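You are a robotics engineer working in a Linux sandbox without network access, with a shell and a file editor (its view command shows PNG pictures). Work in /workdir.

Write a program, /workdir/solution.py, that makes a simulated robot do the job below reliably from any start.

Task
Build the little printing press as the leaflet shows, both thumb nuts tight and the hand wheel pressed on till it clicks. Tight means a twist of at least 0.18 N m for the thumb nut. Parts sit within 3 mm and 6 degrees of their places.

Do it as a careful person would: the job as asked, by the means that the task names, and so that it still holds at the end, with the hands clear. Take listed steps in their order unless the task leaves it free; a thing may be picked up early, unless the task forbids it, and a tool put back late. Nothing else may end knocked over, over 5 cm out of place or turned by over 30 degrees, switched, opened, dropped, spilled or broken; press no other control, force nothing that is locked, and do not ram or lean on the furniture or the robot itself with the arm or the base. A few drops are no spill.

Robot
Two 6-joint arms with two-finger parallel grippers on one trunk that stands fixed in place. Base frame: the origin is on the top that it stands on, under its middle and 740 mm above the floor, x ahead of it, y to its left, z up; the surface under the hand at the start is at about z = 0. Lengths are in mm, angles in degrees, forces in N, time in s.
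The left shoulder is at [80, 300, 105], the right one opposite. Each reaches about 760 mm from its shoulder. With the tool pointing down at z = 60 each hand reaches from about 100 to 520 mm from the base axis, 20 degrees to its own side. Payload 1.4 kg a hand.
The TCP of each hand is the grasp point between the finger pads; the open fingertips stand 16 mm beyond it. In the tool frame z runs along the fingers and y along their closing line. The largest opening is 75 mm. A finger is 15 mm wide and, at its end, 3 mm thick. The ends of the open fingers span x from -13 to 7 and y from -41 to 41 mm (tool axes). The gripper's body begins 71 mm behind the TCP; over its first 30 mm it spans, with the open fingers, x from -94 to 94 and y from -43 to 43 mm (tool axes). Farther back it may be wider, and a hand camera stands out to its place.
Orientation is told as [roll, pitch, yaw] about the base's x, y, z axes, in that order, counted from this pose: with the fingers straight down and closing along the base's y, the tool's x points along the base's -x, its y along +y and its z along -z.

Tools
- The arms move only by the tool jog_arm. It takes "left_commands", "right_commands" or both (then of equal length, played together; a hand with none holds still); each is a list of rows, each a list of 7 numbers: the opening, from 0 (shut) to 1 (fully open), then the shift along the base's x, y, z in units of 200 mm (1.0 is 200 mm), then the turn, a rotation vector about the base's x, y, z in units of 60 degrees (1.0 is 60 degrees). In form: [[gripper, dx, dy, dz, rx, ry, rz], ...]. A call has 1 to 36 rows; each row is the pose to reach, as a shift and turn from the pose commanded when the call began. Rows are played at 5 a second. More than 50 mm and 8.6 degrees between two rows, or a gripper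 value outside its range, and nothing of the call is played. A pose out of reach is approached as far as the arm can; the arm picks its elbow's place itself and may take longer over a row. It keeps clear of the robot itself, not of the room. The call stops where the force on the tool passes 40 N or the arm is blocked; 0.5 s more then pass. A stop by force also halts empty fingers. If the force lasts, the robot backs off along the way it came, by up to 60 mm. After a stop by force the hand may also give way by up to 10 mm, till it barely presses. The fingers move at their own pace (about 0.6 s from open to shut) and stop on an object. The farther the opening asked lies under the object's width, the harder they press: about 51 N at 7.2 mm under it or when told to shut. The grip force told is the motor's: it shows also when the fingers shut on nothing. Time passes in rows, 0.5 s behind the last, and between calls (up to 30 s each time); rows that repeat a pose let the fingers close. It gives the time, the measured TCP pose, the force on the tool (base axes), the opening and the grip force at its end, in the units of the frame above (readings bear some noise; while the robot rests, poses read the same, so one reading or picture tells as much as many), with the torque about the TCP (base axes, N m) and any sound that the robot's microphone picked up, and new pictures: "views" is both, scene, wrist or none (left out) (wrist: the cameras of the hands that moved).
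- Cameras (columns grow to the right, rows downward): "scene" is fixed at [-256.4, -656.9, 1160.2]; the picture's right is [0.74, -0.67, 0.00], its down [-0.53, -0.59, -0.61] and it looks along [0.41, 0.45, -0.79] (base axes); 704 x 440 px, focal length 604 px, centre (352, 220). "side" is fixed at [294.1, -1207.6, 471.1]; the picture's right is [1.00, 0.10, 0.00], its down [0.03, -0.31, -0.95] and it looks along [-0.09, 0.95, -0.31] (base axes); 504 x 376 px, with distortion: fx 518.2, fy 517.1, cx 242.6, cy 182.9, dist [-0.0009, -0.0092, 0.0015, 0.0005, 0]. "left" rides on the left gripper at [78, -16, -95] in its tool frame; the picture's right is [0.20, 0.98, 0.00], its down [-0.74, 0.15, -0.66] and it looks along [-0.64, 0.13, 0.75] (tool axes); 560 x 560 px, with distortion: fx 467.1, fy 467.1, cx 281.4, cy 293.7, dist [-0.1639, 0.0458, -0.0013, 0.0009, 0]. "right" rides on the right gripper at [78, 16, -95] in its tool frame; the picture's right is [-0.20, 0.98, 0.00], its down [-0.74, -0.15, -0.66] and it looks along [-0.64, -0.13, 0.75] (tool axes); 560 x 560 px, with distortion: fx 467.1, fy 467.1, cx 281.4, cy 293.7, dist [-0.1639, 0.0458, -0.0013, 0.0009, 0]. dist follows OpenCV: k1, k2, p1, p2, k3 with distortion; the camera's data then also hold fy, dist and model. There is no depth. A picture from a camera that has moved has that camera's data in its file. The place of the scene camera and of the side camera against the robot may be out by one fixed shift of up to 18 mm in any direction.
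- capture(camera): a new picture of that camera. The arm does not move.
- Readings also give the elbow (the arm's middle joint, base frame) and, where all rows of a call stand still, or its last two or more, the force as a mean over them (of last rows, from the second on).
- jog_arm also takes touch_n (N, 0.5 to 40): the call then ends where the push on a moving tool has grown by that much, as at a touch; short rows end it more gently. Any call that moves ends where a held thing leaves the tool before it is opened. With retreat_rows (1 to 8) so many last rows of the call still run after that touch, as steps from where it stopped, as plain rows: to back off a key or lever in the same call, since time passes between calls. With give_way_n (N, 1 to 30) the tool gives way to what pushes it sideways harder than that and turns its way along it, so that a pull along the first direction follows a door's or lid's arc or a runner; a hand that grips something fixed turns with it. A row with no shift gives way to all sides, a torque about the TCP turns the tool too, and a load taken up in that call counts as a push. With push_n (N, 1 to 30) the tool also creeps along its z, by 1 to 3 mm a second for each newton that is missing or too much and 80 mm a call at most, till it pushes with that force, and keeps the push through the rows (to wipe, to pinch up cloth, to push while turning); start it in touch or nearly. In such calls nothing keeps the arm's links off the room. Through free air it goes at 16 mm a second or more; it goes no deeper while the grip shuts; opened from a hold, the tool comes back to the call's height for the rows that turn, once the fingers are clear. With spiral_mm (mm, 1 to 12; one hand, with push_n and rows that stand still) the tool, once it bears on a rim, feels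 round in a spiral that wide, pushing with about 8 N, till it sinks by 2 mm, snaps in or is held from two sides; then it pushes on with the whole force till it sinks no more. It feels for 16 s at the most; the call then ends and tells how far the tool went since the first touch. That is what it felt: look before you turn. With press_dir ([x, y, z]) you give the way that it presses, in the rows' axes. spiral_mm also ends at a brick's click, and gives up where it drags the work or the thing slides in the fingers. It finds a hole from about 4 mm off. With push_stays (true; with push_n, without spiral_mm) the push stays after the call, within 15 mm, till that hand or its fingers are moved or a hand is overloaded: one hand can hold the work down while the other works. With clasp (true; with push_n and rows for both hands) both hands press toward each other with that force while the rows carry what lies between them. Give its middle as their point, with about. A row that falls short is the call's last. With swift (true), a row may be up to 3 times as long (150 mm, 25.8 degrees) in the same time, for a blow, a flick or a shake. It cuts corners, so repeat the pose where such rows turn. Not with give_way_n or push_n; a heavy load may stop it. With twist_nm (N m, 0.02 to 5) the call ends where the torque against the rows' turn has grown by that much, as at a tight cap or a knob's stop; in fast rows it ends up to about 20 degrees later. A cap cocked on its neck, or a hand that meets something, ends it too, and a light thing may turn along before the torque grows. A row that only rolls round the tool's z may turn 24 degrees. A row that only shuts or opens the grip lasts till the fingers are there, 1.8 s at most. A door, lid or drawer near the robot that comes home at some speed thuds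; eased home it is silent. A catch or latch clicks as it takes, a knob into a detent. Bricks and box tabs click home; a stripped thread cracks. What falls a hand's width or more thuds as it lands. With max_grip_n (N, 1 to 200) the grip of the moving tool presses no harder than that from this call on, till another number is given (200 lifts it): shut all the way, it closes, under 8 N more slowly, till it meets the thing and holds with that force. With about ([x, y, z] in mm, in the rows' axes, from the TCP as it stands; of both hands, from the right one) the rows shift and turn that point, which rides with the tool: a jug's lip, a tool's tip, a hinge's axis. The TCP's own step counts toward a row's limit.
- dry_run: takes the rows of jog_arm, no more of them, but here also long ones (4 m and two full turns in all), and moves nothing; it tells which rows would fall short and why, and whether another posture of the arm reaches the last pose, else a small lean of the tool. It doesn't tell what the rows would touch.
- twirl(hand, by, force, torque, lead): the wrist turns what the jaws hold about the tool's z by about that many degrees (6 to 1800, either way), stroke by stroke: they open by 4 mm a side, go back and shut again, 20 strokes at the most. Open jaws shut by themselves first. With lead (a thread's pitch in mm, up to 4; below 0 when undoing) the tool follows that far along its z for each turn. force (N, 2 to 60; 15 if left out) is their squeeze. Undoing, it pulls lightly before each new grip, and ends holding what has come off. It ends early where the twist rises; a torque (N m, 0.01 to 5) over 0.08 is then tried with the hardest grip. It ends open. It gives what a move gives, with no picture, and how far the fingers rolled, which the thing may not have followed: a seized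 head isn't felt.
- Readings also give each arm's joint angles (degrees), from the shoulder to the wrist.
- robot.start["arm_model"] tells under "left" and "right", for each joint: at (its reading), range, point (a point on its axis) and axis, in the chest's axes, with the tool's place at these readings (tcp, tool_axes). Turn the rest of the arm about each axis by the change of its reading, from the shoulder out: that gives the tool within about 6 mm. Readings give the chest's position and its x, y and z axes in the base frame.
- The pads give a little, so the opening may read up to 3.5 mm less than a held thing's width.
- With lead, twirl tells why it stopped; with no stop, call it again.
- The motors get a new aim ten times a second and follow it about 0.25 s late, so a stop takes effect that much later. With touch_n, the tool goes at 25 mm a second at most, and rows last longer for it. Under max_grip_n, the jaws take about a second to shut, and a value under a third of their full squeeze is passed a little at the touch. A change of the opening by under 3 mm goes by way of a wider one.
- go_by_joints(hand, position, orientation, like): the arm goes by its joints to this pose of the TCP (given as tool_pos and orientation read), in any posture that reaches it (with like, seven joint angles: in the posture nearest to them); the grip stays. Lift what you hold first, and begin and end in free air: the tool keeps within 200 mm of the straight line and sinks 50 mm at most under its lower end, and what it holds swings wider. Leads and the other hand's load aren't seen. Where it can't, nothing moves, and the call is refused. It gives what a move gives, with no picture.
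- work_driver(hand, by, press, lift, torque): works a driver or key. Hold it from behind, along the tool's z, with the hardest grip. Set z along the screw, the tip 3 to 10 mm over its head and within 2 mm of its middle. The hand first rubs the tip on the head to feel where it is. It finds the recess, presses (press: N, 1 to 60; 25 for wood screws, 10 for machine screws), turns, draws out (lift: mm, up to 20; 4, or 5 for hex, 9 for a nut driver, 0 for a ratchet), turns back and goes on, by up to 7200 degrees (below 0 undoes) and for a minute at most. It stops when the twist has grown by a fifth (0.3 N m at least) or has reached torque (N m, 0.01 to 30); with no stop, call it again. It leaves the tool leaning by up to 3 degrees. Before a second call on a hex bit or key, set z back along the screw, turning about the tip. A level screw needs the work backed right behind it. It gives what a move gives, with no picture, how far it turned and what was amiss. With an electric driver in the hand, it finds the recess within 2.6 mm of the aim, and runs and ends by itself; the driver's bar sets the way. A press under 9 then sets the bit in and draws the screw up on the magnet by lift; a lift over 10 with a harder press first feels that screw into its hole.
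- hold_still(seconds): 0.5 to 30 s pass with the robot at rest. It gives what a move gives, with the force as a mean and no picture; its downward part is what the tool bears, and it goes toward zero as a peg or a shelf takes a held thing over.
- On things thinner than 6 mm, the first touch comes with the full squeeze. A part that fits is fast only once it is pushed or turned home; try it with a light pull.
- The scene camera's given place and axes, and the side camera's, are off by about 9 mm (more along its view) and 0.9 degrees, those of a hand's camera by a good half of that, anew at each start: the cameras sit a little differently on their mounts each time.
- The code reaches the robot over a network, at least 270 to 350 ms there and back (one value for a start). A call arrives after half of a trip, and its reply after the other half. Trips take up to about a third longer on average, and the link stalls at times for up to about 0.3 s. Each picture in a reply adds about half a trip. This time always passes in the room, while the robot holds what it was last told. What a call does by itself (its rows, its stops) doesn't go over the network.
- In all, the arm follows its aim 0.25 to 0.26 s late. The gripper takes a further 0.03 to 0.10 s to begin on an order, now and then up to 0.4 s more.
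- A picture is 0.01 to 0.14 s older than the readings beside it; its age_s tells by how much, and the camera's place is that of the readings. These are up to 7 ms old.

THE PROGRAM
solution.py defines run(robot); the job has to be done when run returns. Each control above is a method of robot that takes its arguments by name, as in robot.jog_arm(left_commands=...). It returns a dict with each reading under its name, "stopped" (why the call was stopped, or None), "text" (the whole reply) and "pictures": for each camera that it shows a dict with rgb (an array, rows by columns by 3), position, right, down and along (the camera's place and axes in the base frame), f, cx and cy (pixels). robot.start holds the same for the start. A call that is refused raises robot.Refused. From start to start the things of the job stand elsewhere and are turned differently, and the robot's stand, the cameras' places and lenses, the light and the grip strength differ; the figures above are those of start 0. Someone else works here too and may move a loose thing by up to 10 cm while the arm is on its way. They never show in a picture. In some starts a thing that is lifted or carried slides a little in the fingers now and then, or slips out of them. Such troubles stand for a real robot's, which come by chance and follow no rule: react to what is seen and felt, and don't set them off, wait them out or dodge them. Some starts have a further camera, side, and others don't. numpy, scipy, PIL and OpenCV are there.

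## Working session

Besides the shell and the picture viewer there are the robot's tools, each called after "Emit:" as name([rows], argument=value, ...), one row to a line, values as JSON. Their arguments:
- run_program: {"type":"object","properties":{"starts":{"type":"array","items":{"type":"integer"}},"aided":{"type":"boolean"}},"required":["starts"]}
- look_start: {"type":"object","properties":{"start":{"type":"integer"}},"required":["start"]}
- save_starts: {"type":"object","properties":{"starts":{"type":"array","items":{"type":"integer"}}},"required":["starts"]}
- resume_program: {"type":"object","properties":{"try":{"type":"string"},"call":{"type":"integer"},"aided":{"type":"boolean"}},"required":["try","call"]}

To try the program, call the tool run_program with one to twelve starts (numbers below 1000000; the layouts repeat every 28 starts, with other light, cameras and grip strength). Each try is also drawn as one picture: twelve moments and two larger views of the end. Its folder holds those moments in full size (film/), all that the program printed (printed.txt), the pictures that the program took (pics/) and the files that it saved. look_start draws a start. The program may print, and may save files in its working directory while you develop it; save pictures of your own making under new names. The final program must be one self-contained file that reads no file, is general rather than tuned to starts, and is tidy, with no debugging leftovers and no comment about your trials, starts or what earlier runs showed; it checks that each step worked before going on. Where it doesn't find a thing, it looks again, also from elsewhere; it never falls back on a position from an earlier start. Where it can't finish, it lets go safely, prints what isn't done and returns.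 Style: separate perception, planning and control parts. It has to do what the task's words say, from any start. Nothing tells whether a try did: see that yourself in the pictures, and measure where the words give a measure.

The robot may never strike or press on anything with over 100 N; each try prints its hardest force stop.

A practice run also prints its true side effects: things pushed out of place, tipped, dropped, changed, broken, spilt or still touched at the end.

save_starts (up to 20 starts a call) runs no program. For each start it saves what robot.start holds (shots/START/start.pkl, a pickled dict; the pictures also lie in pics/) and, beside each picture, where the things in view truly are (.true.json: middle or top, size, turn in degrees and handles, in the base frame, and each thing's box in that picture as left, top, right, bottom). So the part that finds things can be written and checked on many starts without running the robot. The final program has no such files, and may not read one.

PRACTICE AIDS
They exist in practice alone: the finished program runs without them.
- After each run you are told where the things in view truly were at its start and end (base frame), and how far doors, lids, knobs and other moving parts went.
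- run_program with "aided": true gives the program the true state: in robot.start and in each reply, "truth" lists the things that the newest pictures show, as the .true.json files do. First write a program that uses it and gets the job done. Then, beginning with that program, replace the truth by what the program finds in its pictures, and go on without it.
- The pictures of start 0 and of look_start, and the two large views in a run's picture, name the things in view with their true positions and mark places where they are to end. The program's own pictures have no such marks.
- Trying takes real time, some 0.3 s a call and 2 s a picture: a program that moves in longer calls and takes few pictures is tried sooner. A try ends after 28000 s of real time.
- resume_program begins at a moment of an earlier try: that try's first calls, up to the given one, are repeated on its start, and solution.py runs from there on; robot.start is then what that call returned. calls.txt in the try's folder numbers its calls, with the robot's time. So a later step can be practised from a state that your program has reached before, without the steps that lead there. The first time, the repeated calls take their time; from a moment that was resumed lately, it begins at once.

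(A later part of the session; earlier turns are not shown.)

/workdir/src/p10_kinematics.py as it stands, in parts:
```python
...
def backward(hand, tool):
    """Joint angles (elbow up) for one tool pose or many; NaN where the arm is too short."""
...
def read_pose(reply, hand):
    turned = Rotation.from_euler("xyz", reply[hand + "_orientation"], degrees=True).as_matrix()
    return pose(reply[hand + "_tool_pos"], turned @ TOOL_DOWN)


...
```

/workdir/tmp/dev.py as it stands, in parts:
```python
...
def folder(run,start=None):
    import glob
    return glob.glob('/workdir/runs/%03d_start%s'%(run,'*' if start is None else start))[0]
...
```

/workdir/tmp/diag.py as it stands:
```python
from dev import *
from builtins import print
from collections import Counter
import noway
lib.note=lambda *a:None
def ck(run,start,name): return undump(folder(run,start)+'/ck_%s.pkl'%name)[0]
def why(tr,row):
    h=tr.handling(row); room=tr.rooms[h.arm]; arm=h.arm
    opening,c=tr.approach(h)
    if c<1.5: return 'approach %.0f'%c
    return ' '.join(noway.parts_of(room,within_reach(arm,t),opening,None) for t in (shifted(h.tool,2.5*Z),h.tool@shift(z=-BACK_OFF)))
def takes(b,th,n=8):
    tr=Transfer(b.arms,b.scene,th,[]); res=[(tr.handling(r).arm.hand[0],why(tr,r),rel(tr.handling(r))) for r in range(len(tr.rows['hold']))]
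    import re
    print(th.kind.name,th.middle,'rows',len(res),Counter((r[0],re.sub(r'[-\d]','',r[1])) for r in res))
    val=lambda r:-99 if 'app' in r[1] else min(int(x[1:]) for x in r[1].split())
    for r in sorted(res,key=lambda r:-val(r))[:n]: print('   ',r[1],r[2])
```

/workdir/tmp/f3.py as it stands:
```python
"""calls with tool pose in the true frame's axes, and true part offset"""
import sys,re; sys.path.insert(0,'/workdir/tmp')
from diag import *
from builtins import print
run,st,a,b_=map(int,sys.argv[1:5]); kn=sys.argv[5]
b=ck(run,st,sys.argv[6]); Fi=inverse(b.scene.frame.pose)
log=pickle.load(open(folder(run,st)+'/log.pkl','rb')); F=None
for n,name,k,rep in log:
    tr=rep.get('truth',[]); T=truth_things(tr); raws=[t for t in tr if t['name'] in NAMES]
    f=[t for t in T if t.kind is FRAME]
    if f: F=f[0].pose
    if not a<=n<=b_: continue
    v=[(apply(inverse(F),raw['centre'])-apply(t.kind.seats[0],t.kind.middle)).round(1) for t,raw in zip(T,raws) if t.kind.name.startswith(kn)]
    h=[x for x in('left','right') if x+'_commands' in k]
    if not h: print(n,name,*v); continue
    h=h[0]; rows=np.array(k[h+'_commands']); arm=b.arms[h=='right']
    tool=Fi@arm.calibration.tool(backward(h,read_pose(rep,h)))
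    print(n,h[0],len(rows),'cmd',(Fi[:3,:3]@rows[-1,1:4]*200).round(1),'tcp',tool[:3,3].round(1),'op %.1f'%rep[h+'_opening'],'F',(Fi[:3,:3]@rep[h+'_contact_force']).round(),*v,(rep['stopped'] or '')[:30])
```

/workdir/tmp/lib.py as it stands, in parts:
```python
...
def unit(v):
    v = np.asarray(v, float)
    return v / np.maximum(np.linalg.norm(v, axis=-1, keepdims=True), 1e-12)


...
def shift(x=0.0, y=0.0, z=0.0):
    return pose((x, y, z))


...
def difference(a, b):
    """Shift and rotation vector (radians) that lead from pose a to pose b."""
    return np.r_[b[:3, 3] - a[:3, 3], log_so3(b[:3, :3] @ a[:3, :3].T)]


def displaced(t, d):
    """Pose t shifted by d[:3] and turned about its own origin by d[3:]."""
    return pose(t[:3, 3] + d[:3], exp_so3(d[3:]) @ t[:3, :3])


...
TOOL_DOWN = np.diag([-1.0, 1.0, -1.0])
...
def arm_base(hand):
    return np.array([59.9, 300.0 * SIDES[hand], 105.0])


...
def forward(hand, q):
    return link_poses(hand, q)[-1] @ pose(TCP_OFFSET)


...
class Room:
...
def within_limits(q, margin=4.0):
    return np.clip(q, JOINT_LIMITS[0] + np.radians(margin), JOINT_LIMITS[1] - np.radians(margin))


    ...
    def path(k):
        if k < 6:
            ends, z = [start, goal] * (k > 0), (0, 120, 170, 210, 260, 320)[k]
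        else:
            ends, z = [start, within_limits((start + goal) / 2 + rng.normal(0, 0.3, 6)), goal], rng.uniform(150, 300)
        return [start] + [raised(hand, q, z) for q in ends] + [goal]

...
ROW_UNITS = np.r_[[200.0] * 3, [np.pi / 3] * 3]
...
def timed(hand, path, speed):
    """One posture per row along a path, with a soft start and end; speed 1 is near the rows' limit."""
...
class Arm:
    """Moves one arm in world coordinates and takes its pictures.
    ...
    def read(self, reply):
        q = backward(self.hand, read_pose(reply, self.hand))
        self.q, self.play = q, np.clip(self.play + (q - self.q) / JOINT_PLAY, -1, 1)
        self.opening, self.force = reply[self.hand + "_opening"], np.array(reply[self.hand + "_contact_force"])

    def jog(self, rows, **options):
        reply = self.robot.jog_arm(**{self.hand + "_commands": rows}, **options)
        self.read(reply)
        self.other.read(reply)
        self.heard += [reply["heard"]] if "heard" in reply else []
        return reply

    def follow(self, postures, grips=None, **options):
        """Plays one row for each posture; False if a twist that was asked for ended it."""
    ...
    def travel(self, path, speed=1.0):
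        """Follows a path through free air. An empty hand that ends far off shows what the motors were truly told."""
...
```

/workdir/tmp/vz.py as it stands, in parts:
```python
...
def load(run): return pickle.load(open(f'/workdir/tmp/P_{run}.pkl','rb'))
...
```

```bash
cd /workdir; cat src/p65_grasps.py
```

```text
# =============================================================================
# PLANNING: grasps, and the way of a part from where it lies to its seat
# =============================================================================

FINGERTIP = np.array([-1.3, 0.0, 16.0])
LET_GO = 5.0            # how much the fingers open to let go
HOVER = 6.0             # distance before the close fit at which a part is lined up
APPROACH = 19.0         # height over that place at which the way to a seat begins
BACK_OFF = 40.0         # length of the straight way to a grasp
FIRST_STROKE = 40.0     # degrees that a nut is turned before it is first let go
TURNING_OPENING = 45.0
SPARE_DROP = 3.0
FALL = 6.0              # how far a part may fall where the fingertips reach below it
MOST_LEAN = 5.0         # degrees by which a part may lean where it enters the frame
RELAY_COST = 8.0
DROP_COST = 30.0
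FAILURE_COST = 5.0
HEAD_START = 1.6        # by how much a handling that has been checked is preferred


@dataclass(eq=False)
class Grasp:
    """The tool's pose in a part's frame, and the width between the pads."""
    tool: np.ndarray
    width: float
    cost: float
    cost_at_seat: float
    skew: bool


@lru_cache(maxsize=None)
def grasps_of(kind):
    """All different grasps of a kind of part."""
    part, grasps, seen = Obstacles([(kind.shape, np.eye(4))]), [], np.zeros((1, 4, 4))
    for grip in kind.grips:
        for lead, roll, pitch in itertools.product(grip.leads, (0, 180), np.arange(0, 360, 7.5)):
            tool = (pose(grip.point, swing(Y, grip.across)) @ turn(Z, roll) @ turn(Y, pitch)
                    @ shift(*(lead * Z - FINGERTIP)))
            if np.abs(seen - tool).max((1, 2)).min() > 0.02:
                seen = np.vstack([seen, kind.symmetries @ tool])
                if part.from_pieces(hand_pieces(tool, grip.width + LET_GO), 3) > 1.0:
                    cost = grip.cost + 0.1 * grip.leads.index(lead)
                    grasps.append(Grasp(tool, grip.width, cost, grip.cost_at_seat, grip.skew))
    return grasps


def awkwardness(tools):
    """A cost for a tool that leans, above all about its x."""
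    return 2.5 * (1 + tools[..., 2, 2]) + 25 * tools[..., 2, 1] ** 2


def lowest_point(tools, opening):
    corners = np.vstack([apply(t, shape.corners) for shape, t in hand_pieces(np.eye(4), opening)])
    return (tools[..., 2, :3] @ corners.T).min(-1) + tools[..., 2, 3]


class SeatTable:
    """How near to a seat each pose of the tool can bring a part. All poses are in the frame's axes."""

    def __init__(self, kind, seat, filled):
        self.kind, self.seat, self.known = kind, seat, {}
        self.obstacles = Obstacles([(FRAME.shape, np.eye(4)), (TABLE, np.eye(4))] + [(k.shape, t) for k, t in filled])

    def release(self, tool, width):
        """The least distance from the seat that the hand can reach, and its clearance up to there."""
        key = (tool.round(1).tobytes(), width)
            kind, least, self.known[key] = self.kind, 8.0, (np.inf, 0.0)
            highest = kind.drop + SPARE_DROP
            near = np.arange(highest, -0.1, -1.0 if highest < 25 else -3.0)
            for height in np.r_[np.arange(highest + 12, kind.entry + 2 * HOVER, 12), near]:
                pieces = hand_pieces(pose(height * kind.way_out) @ tool, width + LET_GO)
                least = self.obstacles.from_pieces(pieces, least)
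                if least < 0.5 or (height < kind.drop and least < min(2.5, self.known[key][1] - 0.3)):
                    break
                if height <= highest:
                    self.known[key] = (float(height), least)

    def widest(self, tool, width):
        """The opening with which to let go and draw back."""
        height = self.release(tool, width)[0]
        roomy = (w for w in (width + 9, width + 4) if self.release(tool, w)[0] <= height and self.release(tool, w)[1] > 2.5)
        return min(next(roomy, width) + LET_GO, MAX_OPENING)

    def cost(self, tool, width, held):
        """A part that is held already may be fitted with less to spare than one that is yet to be taken."""
        height, clearance = self.release(tool, width)
        if clearance < (0.5 if held else 1.5) or height > self.kind.drop + SPARE_DROP * held:
            return np.inf
        return 2 * height / self.kind.drop + 4 / max(clearance, 1.0)


@dataclass(eq=False)
class Handling:
    """An arm at a part, to take it or to leave it; at a seat, with that seat's table."""
    arm: "Arm"
    grasp: Grasp
    part: np.ndarray
    table: SeatTable = None

    @property
    def tool(self):
        return self.part @ self.grasp.tool


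def finished_press(scene):
    return [(kind.shape, scene.frame.pose @ seat) for kind in dict.fromkeys(STOCK) for seat in kind.seats]


def free_places(scene, thing, up, step=5.0):
    """Level poses at which a part can be set down with room around it: between the arms and before each."""
    kind, points = thing.kind, ground_points((110, -420), (520, 620), step)

    def distance_from(marked):
        return ndimage.distance_transform_edt(np.pad(~marked, 1))[1:-1, 1:-1] * step

    def ground_plan(pieces):
        marked = np.zeros(points.shape[:2], np.uint8)
        for shape, t in pieces:
            cells = (apply(t, shape.corners) - points[0, 0])[:, 1::-1] / step
            cv2.fillConvexPoly(marked, cv2.convexHull(cells.round().astype(np.int32)), 1)
        return marked > 0

    inside = scene.inside_board(points)
    room = distance_from(ground_plan(scene.obstacles([thing]) + scene.bounds + finished_press(scene)))
    edge = distance_from((np.abs(inside) < step) | (inside < (-120 if kind.round_about is not X else 0)))
    strips = ground_plan([(k.shape, t) for k, t in scene.rests]) | scene.on_wood(points)
    uneven = distance_from(strips) < 12
    merits = np.minimum(room, 55) - 20 * (inside < 0) - 25 * uneven
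    merits[(room < 12) | (edge < 6) | (uneven & kind.small)] = -1000
    places = []
    for yaw in range(0, 360, 30):
        footprint = np.zeros((45, 45), np.uint8)
        cells = apply(turn(Z, yaw) @ kind.standing(up), kind.shape.corners)[:, 1::-1] / step + 22
        cv2.fillConvexPoly(footprint, cv2.convexHull(cells.round().astype(np.int32)), 1)
        worst = cv2.erode(merits.astype(np.float32), footprint)
        for centre in ((270, 0), (270, 250), (270, -250)):
            merit = worst - 0.15 * np.linalg.norm(points[..., :2] - centre, axis=-1)
            for _ in range(2):
                spot = points[np.unravel_index(np.argmax(merit), merit.shape)]
                if merit.max() > -500:
                    places.append(shift(*spot[:2], scene.ground(spot)) @ turn(Z, yaw))
                merit[np.linalg.norm(points - spot, axis=-1) < 70] = -1000
    return np.unique(np.reshape(places, (-1, 4, 4)), axis=0)


class Transfer:
    """Finds the cheapest chain of takings and leavings that brings a part to one of its seats.

    A station is a resting pose of the part: 0 where it lies, 1 the seats, the others places
    where it can be set down to be taken anew. A hold is a grasp in one of the arms.
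    With no seats given, the chain ends at one of those other places.
    """

    SOURCE, GOAL = 0, 1

    def __init__(self, arms, scene, thing, tables, failures=()):
        self.arms, self.scene, self.thing, self.kind, self.failures = arms, scene, thing, thing.kind, failures
        self.holder = next((arm for arm in arms if arm.load and arm.load.thing is thing), None)
        self.grasps = list(grasps_of(self.kind))
        if self.holder:
            self.grasps.append(replace(self.holder.load.grasp, tool=inverse(self.holder.load.pose)))
        self.tools = np.array([g.tool for g in self.grasps])
        touched = [thing] + scene.beneath(thing)
        self.rooms = {arm: Room(arm, scene, touched, arm.other.parking) for arm in arms}
        self.others = Obstacles(scene.obstacles(touched))
        self.rows = {key: [] for key in ("station", "hold", "part", "take", "leave")}
        self.seats, self.tables, self.checked, self.stations = tables, {}, set(), 2
        if not self.holder:
            self.add_source(thing.pose)
        for table in tables:
            self.add_seat(table)

    def add(self, stations, grasps, parts, take, leave, moves):
        """Adds, for each arm, the rows that it reaches after the first move and, leaning a little, after the others."""
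        tools = parts @ self.tools[grasps]
        first = len(self.rows["hold"])
        for k, arm in enumerate(self.arms):
            reach = [reach_cost(arm, move @ tools, MOST_LEAN * (move is not moves[0])) for move in moves]
            cost = awkwardness(tools) + np.max(reach, 0)
            keep = np.isfinite(cost)
            new = dict(station=stations, hold=grasps + k * len(self.grasps), part=parts,
                       take=cost + take + np.array([g.cost for g in self.grasps])[grasps], leave=cost + leave)
            for key, values in new.items():
                old = self.rows[key]
                self.rows[key] = np.concatenate([old, values[keep]]) if len(old) else values[keep]
        return range(first, len(self.rows["hold"]))

    def pairs(self, parts, steepest):
        """The grasps and part poses with the fingers pointing down enough and closing nearly level."""
        tools = parts[:, None] @ self.tools
        p, g = np.nonzero((tools[..., 2, 2] < -np.cos(np.radians(steepest))) & (np.abs(tools[..., 2, 1]) < 0.5))
        return p, g, tools[p, g]

    def add_source(self, t, cost=0.0):
        parts = t @ self.kind.symmetries
        p, g, tools = self.pairs(parts, 60)
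        keep = lowest_point(tools, 30) > self.scene.floor_at(self.thing) + self.kind.skim
        self.add(np.full(keep.sum(), self.SOURCE), g[keep], parts[p[keep]], cost, np.inf, [shift(), shift(z=15)])

    def add_tipped(self):
        """Grasps that meet a small part at a slant, so that the closing fingers have to tip it straight."""
        if self.kind.small and not self.holder and self.thing.seat is None:
            for axis, angle in itertools.product((X, Y, Z), (-22, -11, 11, 22)):
                tip = pose(self.kind.middle) @ turn(axis, angle) @ pose(-self.kind.middle)
                self.add_source(self.thing.pose @ tip, 12 + abs(angle) / 3)

    def add_seat(self, table):
        out = self.scene.frame.pose[:3, :3] @ self.kind.way_out
        parts = self.scene.frame.pose @ table.seat @ self.kind.symmetries
        p, g, _ = self.pairs(parts, 95)
        p, g = (index[[not self.grasps[k].skew for k in g]] for index in (p, g))
        moves = [pose(out * self.kind.drop), pose(out * (self.kind.entry + HOVER))]
        if self.kind is NUT:
            moves += [moves[1] @ clockwise(parts[0], FIRST_STROKE * share) for share in (0.5, 1)]
        costs = np.array([self.grasps[k].cost_at_seat for k in g])
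        for row in self.add(np.full(len(p), self.GOAL), g, parts[p], np.inf, costs, moves):
            self.tables[row] = table

    def add_relays(self):
        """Stations between the arms and before each of them, in each of the part's resting poses."""
        kind = self.kind
        upright = (self.thing.pose @ kind.symmetries)[:, 2, :3] @ kind.ups[0]
        turning = upright.max() < 0.8
        tilts = [np.eye(4)] + [turn(axis, 14 * s) for axis in (X, Y) for s in BOTH if turning or self.holder]
        for up in kind.ups if turning else kind.ups[:1]:
            places = free_places(self.scene, self.thing, up)
            stations = self.stations + np.arange(len(places))
            self.stations += len(places)
            for k, tilt in enumerate(tilts):
                resting = tilt @ kind.standing(up)
                parts = shift(z=-apply(resting, kind.shape.corners)[:, 2].min()) @ resting @ kind.symmetries
                p, g, tools = self.pairs(parts, 45)
                spare, own = lowest_point(tools, 30) - kind.skim, g >= len(grasps_of(kind))
                keep = (np.abs(tools[:, 2, 1]) < 0.12 + 0.2 * own) & (spare > -FALL * (own | (not kind.small)))
                keep &= own | turning | (k == 0)
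                if keep.any() and len(places):
                    p, g, spare = p[keep], g[keep], np.tile(spare[keep], len(places))
                    placed = shifted((places[:, None] @ parts[p]).reshape(-1, 4, 4), np.outer(np.maximum(-spare, 0), Z))
                    self.add(np.repeat(stations, len(p)), np.tile(g, len(places)), placed,
                             np.where(spare > 0.3, 0.0, np.inf) + (np.inf if k else 0.0),
                             2.0 * bool(k) + 0.3 * np.maximum(-spare, 0), [shift(z=8)])

    def add_drops(self):
        """A station for a held part that is only to be got rid of: just above the ground, however it comes to lie."""
        if self.holder and not self.seats:
            turned = np.array([pose(rotation=r) @ self.holder.load.pose for r in tool_orientations()[:600:7]])
            lowest = np.minimum([apply(t, self.kind.shape.corners)[:, 2].min() for t in turned],
                                lowest_point(turned @ self.tools[-1], MAX_OPENING) - 1)
            turned = shifted(turned, -np.c_[[apply(t, self.kind.middle)[:2] for t in turned], lowest])
            places = np.unique(free_places(self.scene, self.thing, self.kind.ups[0])[:, :3, 3], axis=0)
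            parts = np.reshape([shifted(turned, place) for place in places], (-1, 4, 4))
            self.add(np.full(len(parts), self.stations), np.full(len(parts), len(self.grasps) - 1), parts, np.inf,
                     DROP_COST, [shift(z=8)])
            self.stations += 1

    def handling(self, row):
        arm, grasp = divmod(self.rows["hold"][row], len(self.grasps))
        return Handling(self.arms[arm], self.grasps[grasp], self.rows["part"][row], self.tables.get(row))

    def approach(self, handling):
        """The opening with which to come to a lying part, and the clearance from other things."""
        part, best = Obstacles([(self.kind.shape, handling.part)]), (MAX_OPENING, -FAR)
        for spare in (18, 12, 7):
            opening, least = min(handling.grasp.width + spare, MAX_OPENING), spare / 2
            for back in (0, 12, 25, BACK_OFF):
                pieces = hand_pieces(handling.tool @ shift(z=-back), opening)
                least = min(self.others.from_pieces(pieces, least), part.from_pieces(pieces, least) + 2)
            best = max(best, (opening, least), key=lambda option: option[1])
            if least > 4:
                break
        return best

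    def failed(self, handling):
        """How often a handling like this one has failed."""
        return sum(distance < 8 and angle < 10 for distance, angle in (gap(handling.tool, t) for t in self.failures))

    def extra_cost(self, row):
        """What a close look at the clearances adds to a row's cost."""
        h = self.handling(row)
        table = h.table
        if table:
            local = inverse(self.scene.frame.pose) @ h.tool
            cost = table.cost(local, h.grasp.width, h.grasp not in grasps_of(self.kind))
            out = self.scene.frame.pose[:3, :3] @ self.kind.way_out
            if not np.isfinite(cost):
                return cost
            ways = (table.release(local, h.grasp.width)[0] * out, (self.kind.entry + HOVER) * out + APPROACH * Z)
            tools, opening = [shifted(h.tool, way) for way in ways], h.grasp.width + LET_GO
        else:
            opening, clearance = self.approach(h)
            if clearance < 1.5:
                return np.inf
            cost, tools = 6 / clearance, [shifted(h.tool, 2.5 * Z), h.tool @ shift(z=-BACK_OFF)]
        room = self.rooms[h.arm]
        near, far = (room.clearance(within_reach(h.arm, tool), opening, limit=12) for tool in tools)
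        return cost + FAILURE_COST * self.failed(h) + 24 / far - 2 if near > 0.5 and far > 3 else np.inf

    def chain(self):
        """The rows of the cheapest chain by the costs as they stand."""
        r, holds = self.rows, len(self.arms) * len(self.grasps)
        if not len(r["hold"]):
            return None
        own = np.arange(holds) % len(self.grasps) >= len(grasps_of(self.kind))
        take = np.where(own[r["hold"]], np.inf, r["take"])
        lying, ends = np.full(self.stations, np.inf), np.arange(self.stations) >= self.GOAL
        ends[2:] = not self.seats
        for _ in range(5 if self.stations > 2 else 1):
            onward = np.where(ends, 0.0, lying + RELAY_COST)
            leaving, held = r["leave"] + onward[r["station"]], np.full(holds, np.inf)
            np.minimum.at(held, r["hold"], leaving)
            taking = take + held[r["hold"]]
            np.minimum.at(lying, r["station"], taking)
        rows, station = [], self.SOURCE
        while not ends[station]:
            if self.holder and not rows:
                hold = (self.arms.index(self.holder) + 1) * len(self.grasps) - 1
                if not np.isfinite(held[hold]):
                    return None
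            elif np.isfinite(lying[station]) and len(rows) < 12:
                rows.append(int(np.argmin(np.where(r["station"] == station, taking, np.inf))))
                hold = r["hold"][rows[-1]]
            else:
                return None
            rows.append(int(np.argmin(np.where(r["hold"] == hold, leaving, np.inf))))
            station = r["station"][rows[-1]]
        return rows

    def check(self, row):
        self.checked.add(row)
        extra = self.extra_cost(row)
        for key in ("take", "leave"):
            self.rows[key][row] += extra - HEAD_START
        return np.isfinite(extra)

    def search(self, patience):
        """Checks the rows of the cheapest chain, those at its ends first, until a chain stands."""
        for _ in range(patience):
            rows = self.chain()
            if rows is None or self.checked.issuperset(rows):
                return rows
            all(row in self.checked or self.check(row) for row in rows[-1:] + rows[:-1])
        return None

    def taking(self):
        """The best way to take the part where it lies, whatever may follow, or None."""
        while np.isfinite(self.rows["take"]).any():
            row = int(np.argmin(self.rows["take"]))
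            if row in self.checked:
                return self.handling(row)
            self.check(row)
        return None

    def plan(self):
        """Takings and leavings in turn (a held part's begin with a leaving), or None."""
        rows = self.search(2000)
        for widen in (self.add_relays, self.add_tipped, self.add_drops):
            if rows is None or self.rows["leave"][rows[::-2]].sum() + self.rows["take"][rows[-2::-2]].sum() > RELAY_COST + 2:
                widen()
                rows = self.search(1500) or rows
        return rows and [self.handling(row) for row in rows]
```

```bash
cd /workdir/tmp; export OMP_NUM_THREADS=1; python3 f3.py 32 183 940 951 hand thumb1 | cut -c1-170; echo; grep -n "release" ../runs/031_start156/dev.txt | tail -1; grep -n "release" ../runs/032_start174/dev.txt | tail -1;  grep -n "release" ../runs/032_start181/dev.txt | tail -1
```

```text
940 l 6 cmd [-0.1 -0.3  0. ] tcp [95.6 26.7 93. ] op 15.2 F [ 1.  0. -1.] [19.   0.7 -1. ] 
941 l 12 cmd [-22.    1.8  -2.7] tcp [78.7 26.  93.4] op 15.2 F [ 1. -0.  0.] [ 0.8 -0.8  0. ] 
942 l 10 cmd [ 4.  -1.6  2.6] tcp [77.7 26.1 93.9] op 15.2 F [1. 0. 0.] [0.6 0.2 0. ] 
943 l 4 cmd [-10.2   1.   -1.5] tcp [76.4 26.5 93.7] op 15.2 F [-1.  1. -3.] [-0.4 -0.   0. ] 
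944 l 4 cmd [-10.1   1.4  -1.3] tcp [74.6 26.3 93.7] op 15.2 F [ 1.  1. -0.] [-1.4 -0.3  0. ] 
945 l 5 cmd [20.3 -2.3  2.8] tcp [76.7 26.5 94.2] op 15.2 F [ 1. -0. -1.] [-1.4 -0.3  0. ] 
946 l 5 cmd [-1.4 -0.   0.3] tcp [76.7 26.6 94.4] op 15.2 F [-0. -2. -1.] [-1.4 -0.3  0. ] 
947 l 3 cmd [0. 0. 0.] tcp [80.4 26.7 94.5] op 21.1 F [ 1. -0. -0.] [ 1.8 -0.5  0. ] 
948 l 9 cmd [ 2.  36.9 17.3] tcp [ 79.9  60.2 115.6] op 21.1 F [ 0. -1.  0.] [ 1.8 -0.5  0. ] 
949 l 27 cmd [ 19.3 -30.7  32.4] tcp [ 97.1  31.5 143.7] op 21.1 F [-0.  0.  1.] [ 1.8 -0.5  0. ] 
950 l 3 cmd [0. 0. 0.] tcp [ 96.7  31.3 142.9] op 75.0 F [-1. -0. -0.] [ 1.8 -0.5  0. ] 
951 capture [ 1.8 -0.5  0. ]

464:[1127 261/4332s]  p179 release -2.21 [0.  2.3 1.1]
336:[770 214/2338s]  p157 release -1.13 [ 0.  -1.4  1.1]
300:[665 204/2025s]  p145 release -0.39 [ 0.   1.4 -0.1]
```

```bash
cd /workdir/tmp; export OMP_NUM_THREADS=1; sed -n 1,30p ../src/p10_kinematics.py; python3 - <<'E'
from diag import *
from builtins import print
log={n:(name,k,rep) for n,name,k,rep in pickle.load(open(folder(32,169)+'/log.pkl','rb'))}
for n in (998,999,1000,1001):
    name,k,rep=log[n]; t0=read_pose(log[n-1][2],'left')
    print(n,np.degrees(backward('left',t0)).round(1),[np.degrees(backward('left',displaced(t0,np.array(r[1:])*ROW_UNITS))).round(1) for r in k['left_commands'][:2]],(np.array(k['left_commands'][0][1:])*ROW_UNITS/RADIANS).round(1))
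print(log[998][2]['text'][:900]); print(log[999][2]['text'][:900])
E
```

```text
# =============================================================================
# Kinematics
# =============================================================================

SIDES = {"left": 1, "right": -1}
LINKS = np.array([[0, 0, 0], [20, 0, 0], [0, 0, 264], [-60, 0, 245], [0, 0, 74], [0, 0, 0]], float)
JOINT_AXES = np.array([Z, Y, Y, Y, X, Z])
SPINS = np.cross(np.eye(3), JOINT_AXES[:, None])
JOINT_LIMITS = np.radians([[-140, -88, 2, -88, -88, -118], [140, 118, 175, 88, 88, 118]])
WRIST = 3
TCP_OFFSET = np.array([44.0, 0.0, 166.3])
LINK_MASSES = [(1, 1.5, (0, 0, 133)), (2, 1.0, (-71, 0, 163)), (3, 0.5, (0, 0, 55)), (4, 0.4, (0, 0, 35)),
               (5, 0.8, (5, 0, 79))]
TOOL_DOWN = np.diag([-1.0, 1.0, -1.0])
MAX_OPENING = 75.0
STIFFNESS = np.array([80, 80, 80, 10, 10, 10.0])     # of the joints, in N m per radian


def arm_base(hand):
    return np.array([59.9, 300.0 * SIDES[hand], 105.0])


def link_poses(hand, q):
    steps = np.tile(np.eye(4), (6, 1, 1))
    steps[:, :3, :3] += np.sin(q)[:, None, None] * SPINS + (1 - np.cos(q))[:, None, None] * (SPINS @ SPINS)
    steps[:, :3, 3] = LINKS
    steps[0, :3, 3] = arm_base(hand)
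    return list(itertools.accumulate(steps, np.matmul))


998 [-67.2 -13.6 111.3  84.    1.   94. ] [array([-67.2, -13.1, 110.9,  83.9,   0.9,  93. ]), array([-67.2, -11.8, 110. ,  83.8,   0.7,  89.9])] [ 0.6 -0.8  0.1  0.1 -0.1  1. ]
999 [-65.1   5.5  98.3  90.8  -7.7  60.9] [array([-65.1,   4.9,  98.9,  87.8,  -7.8,  61.7]), array([-65.2,   3.1, 100.5,  87.8,  -8.1,  64.1])] [ 4.5 -8.8 -3.4 -2.7 -1.2 -0.8]
1000 [-65.1   5.6  98.3  90.8  -7.8  60.9] [array([-65.1,   5.6,  98.3,  87.8,  -7.8,  60.9]), array([-65.1,   5.6,  98.3,  86.9,  -7.8,  60.9])] [  5.  -10.7  -3.9  -2.7  -1.3   0. ]
1001 [-65.1   5.6  98.3  90.8  -7.8  60.9] [array([-65.1,   5.6,  98.3,  87.8,  -7.8,  60.9]), array([-65.1,   5.6,  98.3,  86.7,  -7.8,  60.9])] [  5.  -10.7  -3.9  -2.7  -1.3   0. ]
t: 2762.8
left_tool_pos: [206.5, 128.0, 146.7]
left_orientation: [-9.4, 13.7, -128.1]
left_contact_force: [0.7, -2.6, 4.3]
left_moment: [0.07, 0.19, 0.08]
left_opening: 75.0
left_grasp_force: 0.1
left_joint angles: [65.1, 5.6, 0.0, 98.3, 90.9, 97.7, -60.9]
left_elbow: [79.6, 258.0, 366.5]
right_tool_pos: [249.4, -368.1, 249.8]
right_orientation: [0.3, -39.7, -20.0]
right_contact_force: [-0.7, 0.4, -0.4]
right_moment: [0.0, 0.03, 0.02]
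right_opening: 74.4
right_grasp_force: 0.1
right_joint angles: [-19.9, -34.3, 0.0, 104.5, 70.1, 89.8, 0.1]
right_elbow: [-59.6, -254.7, 323.2]
left joints allow a turn about the tool's z of: [0.0, 0.0]
chest position: [0.0, 0.0, 105.1]
chest axes: [[1.0, 0.0, 0.0], [0.0, 1.0, 0.0], [0.0, 0.0, 1.0]]
stops so far: 2, the hardest at 40 N
stopped in row 9 (left hand): the force on the tool passed its limit at 40 N (the readings are from after the stop); the com
t: 2765.3
left_tool_pos: [206.7, 127.9, 146.6]
left_orientation: [-9.4, 13.8, -128.1]
left_contact_force: [0.4, -2.5, 3.9]
left_moment: [0.13, 0.17, 0.06]
left_opening: 75.0
left_grasp_force: 0.0
left_joint angles: [65.1, 5.6, 0.0, 98.4, 90.8, 97.8, -60.9]
left_elbow: [79.6, 258.0, 366.5]
left hand out of reach, approached as far as the arm can: row 1 (row 1: joint 4 at its end (1 is at the shoulder); short by 11.0 mm and 3.0 degrees)
right_tool_pos: [249.4, -368.1, 249.8]
right_orientation: [0.3, -39.7, -20.1]
right_contact_force: [-0.2, 0.0, -0.4]
right_moment: [0.02, -0.03, 0.03]
right_opening: 74.4
right_grasp_force: 0.1
right_joint angles: [-19.9, -34.3, 0.0, 104.5, 70.1, 89.8, 0.1]
right_elbow: [-59.6, -254.7, 323.2]
left joints allow a turn about the tool's z of: [0.0, 0.0]
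chest position: [0.0, 0.0, 105.1]
chest axes: [[1.0, 0.0, 0.0], [0.0, 1.0, 0.0], [0.0, 0.0, 1.0]]
stops so f
```

```bash
cd /workdir; cp solution.py tmp/wrapper.py; cat > solution.py <<'E'
import sys; sys.path.insert(0,'/workdir/tmp')
from lib import *
def run(robot):
    L,R=Arm(robot,'left'),Arm(robot,'right'); L.other,R.other=R,L; a=R
    def post(z): 
        qs=[np.radians([-10,k,121-k,86,0,0]) for k in np.arange(10,90,0.2)]
        return min(qs,key=lambda q:abs(forward('right',q)[2,3]-z))
    def show(t): print(t,np.degrees(a.q).round(1),forward('right',a.q)[:3,3].round(),a.force)
    for mode in ('row','joints'):
        a.travel([a.rest,post(60)]); show('ready')
        try: a.travel([a.rest,post(-110)],0.5)
        except Setback as s: print(s)
        show('pressed')
        try: a.travel([a.rest,post(60)],0.5); show('plain ok'); continue
        except Setback as s: print(s)
        goal=within_limits(a.q,4.0); t=shift(z=10)@forward('right',goal)
        if mode=='row':
            r=a.jog([[1.0,*(difference(forward('right',a.q),t)/ROW_UNITS).tolist()]]*2); print({k:v for k,v in r.items() if 'reach' in k},r['stopped'])
        else:
            try:
                r=robot.go_by_joints(hand='right',position=t[:3,3].tolist(),orientation=Rotation.from_matrix(t[:3,:3]@TOOL_DOWN).as_euler('xyz',degrees=True).tolist()); a.read(r)
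            except robot.Refused as e: print('refused',e)
        a.rest=a.sent=a.q; show(mode)
E
grep -n "def read_pose" -A4 src/p10_kinematics.py
```

```text
77:def read_pose(reply, hand):
78-    turned = Rotation.from_euler("xyz", reply[hand + "_orientation"], degrees=True).as_matrix()
79-    return pose(reply[hand + "_tool_pos"], turned @ TOOL_DOWN)
80-
81-
```

Emit:
run_program(starts=[0], aided=true)

```text
start 0: the program ran to its end; ended at 15 s after 6 calls; force stops 2, the hardest at 40 N; side effects: none; picture: runs/033_start0/film.png
truly, at the start (base frame, mm): press frame middle [300.0, 75.0, 73.0], turned -180.0 degrees; brass lower bearing middle [114.0, -2.0, 15.0], turned -21.0 degrees; white upper bearing middle [359.0, -168.0, 26.0], turned 154.0 degrees; brass lower bearing middle [302.0, 461.0, 18.0], turned 3.0 degrees; white upper bearing middle [234.0, -293.0, 26.0], turned -142.0 degrees; steel roller middle [210.0, 219.0, 22.0], turned 179.0 degrees; black rubber roller middle [205.0, -191.0, 22.0], turned 179.0 degrees; press bed middle [346.0, 365.0, 25.0], turned 92.0 degrees; red felt pad middle [359.0, 272.0, 16.0], turned -91.0 degrees; teal top bridge middle [381.0, -318.0, 18.0], turned -91.0 degrees; thumb nut middle [115.0, -92.0, 10.0], turned 51.0 degrees; thumb nut middle [322.0, -405.0, 14.0], turned 103.0 degrees; red hand wheel middle [256.0, -363.0, 33.0], turned -1.0 degrees; grey work board middle [396.0, 17.0, 7.0], turned -91.0 degrees; leaflet middle [554.0, 14.0, 139.0], turned -91.0 degrees; yellow t-shirt middle [351.0, -689.0, 33.0]
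truly, at the end (base frame, mm): press frame middle [300.0, 75.0, 73.0], turned -180.0 degrees; brass lower bearing middle [114.0, -2.0, 14.0], turned -21.0 degrees; white upper bearing middle [359.0, -168.0, 26.0], turned 154.0 degrees; brass lower bearing middle [302.0, 461.0, 18.0], turned 3.0 degrees; white upper bearing middle [234.0, -293.0, 26.0], turned -142.0 degrees; steel roller middle [210.0, 219.0, 22.0], turned 179.0 degrees; black rubber roller middle [205.0, -191.0, 22.0], turned 179.0 degrees; press bed middle [346.0, 365.0, 25.0], turned 92.0 degrees; red felt pad middle [359.0, 272.0, 16.0], turned -91.0 degrees; teal top bridge middle [412.0, -320.0, 10.0], turned -93.0 degrees; thumb nut middle [115.0, -92.0, 10.0], turned 51.0 degrees; thumb nut middle [322.0, -405.0, 14.0], turned 103.0 degrees; red hand wheel middle [256.0, -363.0, 33.0], turned -1.0 degrees; grey work board middle [396.0, 17.0, 7.0], turned -91.0 degrees; leaflet middle [554.0, 14.0, 139.0], turned -91.0 degrees; yellow t-shirt middle [351.0, -689.0, 33.0]
ready [-9.8 31.7 88.9 85.7  0.1  0. ] [ 310. -343.   60.] [-0.9  0.3 -0.8]
the right arm stopped: stopped in row 8 (right hand): the force on the tool passed its limit at 40 N (the readings are from after the stop); the commanded pose is now the measured one
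pressed [-9.8 46.8 70.5 84.6 -1.5 -1.4] [ 383. -352.   20.] [ 2.9 -0.5  1.2]
plain ok [-9.8 32.5 89.3 85.7  0.2  0.2] [ 308. -343.   56.] [ 7.5 -1.2 -1.2]
ready [-9.8 32.6 89.3 85.7  0.2  0.1] [ 308. -344.   56.] [ 0.8 -0.3 -0.6]
the right arm stopped: stopped in row 7 (right hand): the force on the tool passed its limit at 40 N (the readings are from after the stop); the commanded pose is now the measured one
pressed [-9.9 45.5 75.3 84.6  0.2  0.7] [ 362. -353.   18.] [ 4.1 -0.1  0.6]
plain ok [-9.9 32.5 89.4 85.7  0.2  0.1] [ 308. -344.   57.] [ 1.  -0.7 -0.7]
```

```bash
cd /workdir; cat > solution.py <<'E'
import sys; sys.path.insert(0,'/workdir/tmp')
from lib import *
def run(robot):
    L,R=Arm(robot,'left'),Arm(robot,'right'); L.other,R.other=R,L; a=R
    def post(z): 
        qs=[np.radians([-50,k,136-k,87.5,0,0]) for k in np.arange(10,100,0.2)]
        return min(qs,key=lambda q:abs(forward('right',q)[2,3]-z))
    def show(t): print(t,np.degrees(a.q).round(1),forward('right',a.q)[:3,3].round(),a.force)
    q=a.rest.copy(); q[0]=np.radians(-50); a.travel([a.rest,q])
    for mode in ('row','joints'):
        a.travel([a.rest,post(70)]); show('ready')
        try:
            a.travel([a.rest,post(-10)],0.3); show('down')
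            a.follow(timed('right',[a.rest,post(-70)],0.3),touch_n=4)
        except Setback as s: print(s)
        show('pressed')
        try: a.travel([a.rest,post(70)],0.5); show('plain ok'); continue
        except Setback as s: print(s)
        goal=within_limits(a.q,4.0); t=shift(z=10)@forward('right',goal)
        if mode=='row':
            r=a.jog([[1.0,*(difference(forward('right',a.q),t)/ROW_UNITS).tolist()]]*2); print({k:v for k,v in r.items() if 'reach' in k},r['stopped'])
        else:
            try:
                r=robot.go_by_joints(hand='right',position=t[:3,3].tolist(),orientation=Rotation.from_matrix(t[:3,:3]@TOOL_DOWN).as_euler('xyz',degrees=True).tolist()); a.read(r)
            except robot.Refused as e: print('refused',e)
        a.rest=a.sent=a.q; show(mode)
E
```

```text
(no output)
```

Emit:
run_program(starts=[0], aided=true)

```text
start 0: the program ran to its end; ended at 21 s after 7 calls; force stops 2, the hardest at 40 N; side effects: none; picture: runs/034_start0/film.png
truly, at the start (base frame, mm): press frame middle [300.0, 75.0, 73.0], turned -180.0 degrees; brass lower bearing middle [114.0, -2.0, 15.0], turned -21.0 degrees; white upper bearing middle [359.0, -168.0, 26.0], turned 154.0 degrees; brass lower bearing middle [302.0, 461.0, 18.0], turned 3.0 degrees; white upper bearing middle [234.0, -293.0, 26.0], turned -142.0 degrees; steel roller middle [210.0, 219.0, 22.0], turned 179.0 degrees; black rubber roller middle [205.0, -191.0, 22.0], turned 179.0 degrees; press bed middle [346.0, 365.0, 25.0], turned 92.0 degrees; red felt pad middle [359.0, 272.0, 16.0], turned -91.0 degrees; teal top bridge middle [381.0, -318.0, 18.0], turned -91.0 degrees; thumb nut middle [115.0, -92.0, 10.0], turned 51.0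 degrees; thumb nut middle [322.0, -405.0, 14.0], turned 103.0 degrees; red hand wheel middle [256.0, -363.0, 33.0], turned -1.0 degrees; grey work board middle [396.0, 17.0, 7.0], turned -91.0 degrees; leaflet middle [554.0, 14.0, 139.0], turned -91.0 degrees; yellow t-shirt middle [351.0, -689.0, 33.0]
truly, at the end (base frame, mm): press frame middle [300.0, 75.0, 73.0], turned -180.0 degrees; brass lower bearing middle [114.0, -2.0, 15.0], turned -21.0 degrees; white upper bearing middle [359.0, -168.0, 26.0], turned 154.0 degrees; brass lower bearing middle [302.0, 461.0, 18.0], turned 3.0 degrees; white upper bearing middle [234.0, -293.0, 26.0], turned -142.0 degrees; steel roller middle [210.0, 219.0, 22.0], turned 179.0 degrees; black rubber roller middle [205.0, -191.0, 22.0], turned 179.0 degrees; press bed middle [346.0, 365.0, 25.0], turned 92.0 degrees; red felt pad middle [359.0, 272.0, 16.0], turned -91.0 degrees; teal top bridge middle [381.0, -318.0, 18.0], turned -91.0 degrees; thumb nut middle [115.0, -92.0, 10.0], turned 51.0 degrees; thumb nut middle [322.0, -405.0, 14.0], turned 103.0 degrees; red hand wheel middle [256.0, -363.0, 33.0], turned -1.0 degrees; grey work board middle [396.0, 17.0, 7.0], turned -91.0 degrees; leaflet middle [554.0, 14.0, 139.0], turned -91.0 degrees; yellow t-shirt middle [350.0, -691.0, 32.0]
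ready [-50.1  22.9 113.2  86.8   0.2   0.2] [ 149. -408.   67.] [ 2.4 -2.1 -0.4]
the right arm stopped: stopped in row 12 (right hand): the force on the tool passed its limit at 40 N (the readings are from after the stop); the commanded pose is now the measured one
pressed [-49.8  41.6  92.7  85.9  -0.1   1.4] [ 205. -470.   19.] [ 2.1 -3.4  0.9]
plain ok [-5.010e+01  2.290e+01  1.136e+02  8.680e+01  2.000e-01  1.000e-01] [ 148. -406.   67.] [ 0.  -1.9 -0.5]
ready [-5.010e+01  2.300e+01  1.136e+02  8.680e+01  2.000e-01  1.000e-01] [ 148. -406.   67.] [ 1.6 -0.8 -1.4]
the right arm stopped: stopped in row 13 (right hand): the force on the tool passed its limit at 40 N (the readings are from after the stop); the commanded pose is now the measured one
pressed [-49.9  42.6  90.1  85.8  -0.4   1.9] [ 214. -478.   16.] [ 2.6 -3.8  1. ]
plain ok [-50.2  23.1 113.6  86.8  -0.   -0.2] [ 148. -406.   67.] [-0.9  1.5 -0.8]
```

```bash
cd /workdir; python3 - <<'E'
s=open('solution.py').read()
s=s.replace("""            a.travel([a.rest,post(-10)],0.3); show('down')
            a.follow(timed('right',[a.rest,post(-70)],0.3),touch_n=4)
""","""            a.follow(timed('right',[a.rest,post(0)],0.2)); show('down')
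            q=a.rest; t=forward('right',q); out=np.r_[unit((t[:3,3]-arm_base('right'))[:2]),0]
            q2=min((np.radians([-50,k,j-k,87.5,0,0]) for k in np.arange(10,100,0.5) for j in range(110,137)),key=lambda p:np.linalg.norm(forward('right',p)[:3,3]-t[:3,3]-35*out))
            a.follow(timed('right',[q,q2],0.2)); show('dragged')
            a.follow(timed('right',[q2,q2+np.radians([6,0,0,0,0,0])],0.2),touch_n=0.5)
""").replace("q=a.rest.copy(); q[0]","np.set_printoptions(suppress=True); q=a.rest.copy(); q[0]")
open('solution.py','w').write(s)
E
```

```text
(no output)
```

Emit:
run_program(starts=[0], aided=true)

```text
start 0: the program ran to its end; ended at 22 s after 7 calls; force stops 2, the hardest at 40 N; side effects: none; picture: runs/035_start0/film.png
truly, at the start (base frame, mm): press frame middle [300.0, 75.0, 73.0], turned -180.0 degrees; brass lower bearing middle [114.0, -2.0, 15.0], turned -21.0 degrees; white upper bearing middle [359.0, -168.0, 26.0], turned 154.0 degrees; brass lower bearing middle [302.0, 461.0, 18.0], turned 3.0 degrees; white upper bearing middle [234.0, -293.0, 26.0], turned -142.0 degrees; steel roller middle [210.0, 219.0, 22.0], turned 179.0 degrees; black rubber roller middle [205.0, -191.0, 22.0], turned 179.0 degrees; press bed middle [346.0, 365.0, 25.0], turned 92.0 degrees; red felt pad middle [359.0, 272.0, 16.0], turned -91.0 degrees; teal top bridge middle [381.0, -318.0, 18.0], turned -91.0 degrees; thumb nut middle [115.0, -92.0, 10.0], turned 51.0 degrees; thumb nut middle [322.0, -405.0, 14.0], turned 103.0 degrees; red hand wheel middle [256.0, -363.0, 33.0], turned -1.0 degrees; grey work board middle [396.0, 17.0, 7.0], turned -91.0 degrees; leaflet middle [554.0, 14.0, 139.0], turned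 -91.0 degrees; yellow t-shirt middle [351.0, -689.0, 33.0]
truly, at the end (base frame, mm): press frame middle [300.0, 75.0, 73.0], turned -180.0 degrees; brass lower bearing middle [114.0, -2.0, 15.0], turned -21.0 degrees; white upper bearing middle [359.0, -168.0, 26.0], turned 154.0 degrees; brass lower bearing middle [302.0, 461.0, 18.0], turned 3.0 degrees; white upper bearing middle [234.0, -293.0, 26.0], turned -142.0 degrees; steel roller middle [210.0, 219.0, 22.0], turned 179.0 degrees; black rubber roller middle [205.0, -191.0, 22.0], turned 179.0 degrees; press bed middle [346.0, 365.0, 25.0], turned 92.0 degrees; red felt pad middle [359.0, 272.0, 16.0], turned -91.0 degrees; teal top bridge middle [381.0, -318.0, 18.0], turned -91.0 degrees; thumb nut middle [115.0, -92.0, 10.0], turned 51.0 degrees; thumb nut middle [322.0, -405.0, 14.0], turned 103.0 degrees; red hand wheel middle [256.0, -363.0, 33.0], turned -1.0 degrees; grey work board middle [396.0, 17.0, 7.0], turned -91.0 degrees; leaflet middle [554.0, 14.0, 139.0], turned -91.0 degrees; yellow t-shirt middle [350.0, -690.0, 33.0]
ready [-50.   23.  113.   86.8   0.3   0.2] [ 150. -408.   67.] [ 1.5 -1.3 -0.7]
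the right arm stopped: stopped in row 16 (right hand): the force on the tool passed its limit at 40 N (the readings are from after the stop); the commanded pose is now the measured one
pressed [-49.8  41.4  93.2  86.   -0.1   1.4] [ 204. -468.   20.] [ 0.6 -0.7 -0.2]
plain ok [-49.9  23.1 113.4  86.8   0.1   0.3] [ 149. -406.   67.] [-0.1 -1.8 -1.1]
ready [-49.9  23.1 113.4  86.8   0.1   0.3] [ 149. -406.   67.] [ 0.4 -1.2 -0.4]
the right arm stopped: stopped in row 17 (right hand): the force on the tool passed its limit at 40 N (the readings are from after the stop); the commanded pose is now the measured one
pressed [-49.8  41.5  92.8  85.9  -0.1   1.4] [ 205. -470.   19.] [ 1.8 -2.2  0.7]
plain ok [-50.1  23.  113.6  86.8   0.2   0.1] [ 148. -406.   67.] [ 1.4 -1.5 -0.5]
```

```bash
cd /workdir; cp tmp/wrapper.py solution.py; cat tmp/e5.py; cat tmp/edit.py; sed -n 80,120p tmp/dev.py
```

```text
"""seated_pose regression on recorded examines"""
import sys,re,glob; sys.path.insert(0,'/workdir/tmp')
from diag import *
from multiprocessing import Pool
from builtins import print
order='stock brass0 brass1 steel0 bed0 felt0 black0 white0 white1 bridge0 thumb0 thumb1 hand0'.split()
def one(a):
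    run,st=a; f=folder(run,st); L=open(f+'/dev.txt').read().split('\n'); out=[]
    for name in order[1:]:
        if not os.path.exists(f+'/ck_%s.pkl'%name): continue
        i=[k for k,l in enumerate(L) if 'BEGIN '+name in l][0]; j=[k for k,l in enumerate(L) if 'DONE '+name in l][0]
        b=ck(run,st,name); th=b.done[-1]; kn=th.kind.name
        ex=[re.search(r'p(\d+) examine '+kn+r' (\d+) (\S+)',L[n]) for n in range(i,j)]; m=[m for m in ex if m][-1]
        ps=[getpic(run,n,st) for n in range(int(m[1])-int(m[2])+1,int(m[1])+1)]; b.scene.cast_on(ps,[th])
        t0=time.process_time(); fit=seated_pose(th,b.scene,ps); d=gap(th.kind.nearest(fit.pose,th.pose)@pose(th.kind.middle),th.pose@pose(th.kind.middle))
        if d[0]>0.7 or d[1]>2 or fit.in_doubt or abs(fit.score-float(m[3]))>.05: out.append('%d %s %s>%.2f d %.1f %.1f doubt %d t %.1f'%(st,name,m[3],fit.score,*d,fit.in_doubt,time.process_time()-t0))
    return out
if __name__=='__main__':
    run=int(sys.argv[1])
    with Pool(2) as P:
        for o in P.imap(one,[(run,int(f.split('start')[-1])) for f in sorted(glob.glob('/workdir/runs/%03d_*'%run))]):
            if o: print('\n'.join(o))
def sub(fn,a,b,c=1):
    fn='/workdir/'+fn; s=open(fn).read(); assert a in s,(fn,a); open(fn,'w').write(s.replace(a,b,c))
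    t=min(ts,key=lambda t:np.linalg.norm(t.middle-thing.middle))
    return np.r_[thing.middle-t.middle,gap(thing.kind.nearest(thing.pose,t.pose),t.pose)[1]].round(1)
def seeded(b):
    b.W=truth_to_world(b.arms[0].calibration,R.start); n=int(os.getcwd().split('start')[-1])%28
    tr=pickle.load(open('/workdir/tmp/T.pkl','rb'))[n]; seed(b.scene,tr,b.W)
lib.note=lambda *a: say(' ',*[round(x,2) if isinstance(x,float) else x for x in a])
lib.describe=rel
lib.print=lambda *a: say('PRINT',*a)
def _sb(s,*a): say('  !!',*a)
Setback.__init__=_sb
def seat_err(b,th):
    f=[t for t in truth_things(R.truth) if t.kind is FRAME]; ts=[t for t in truth_things(R.truth) if t.kind is th.kind]
    if not f or not ts: return None
    return min(((apply(inverse(f[0].pose),t.middle)-apply(th.seat,th.kind.middle)).round(1) for t in ts),key=np.linalg.norm)
def relocate(b,th):
    for _ in range(3):
        if b.locate(th): return True
        ts=[t for t in truth_things(R.truth,b.W) if t.kind is th.kind]
        say('reseed'); 
        if ts: th.pose=min(ts,key=lambda t:np.linalg.norm(t.middle-th.middle)).pose
    return False
```

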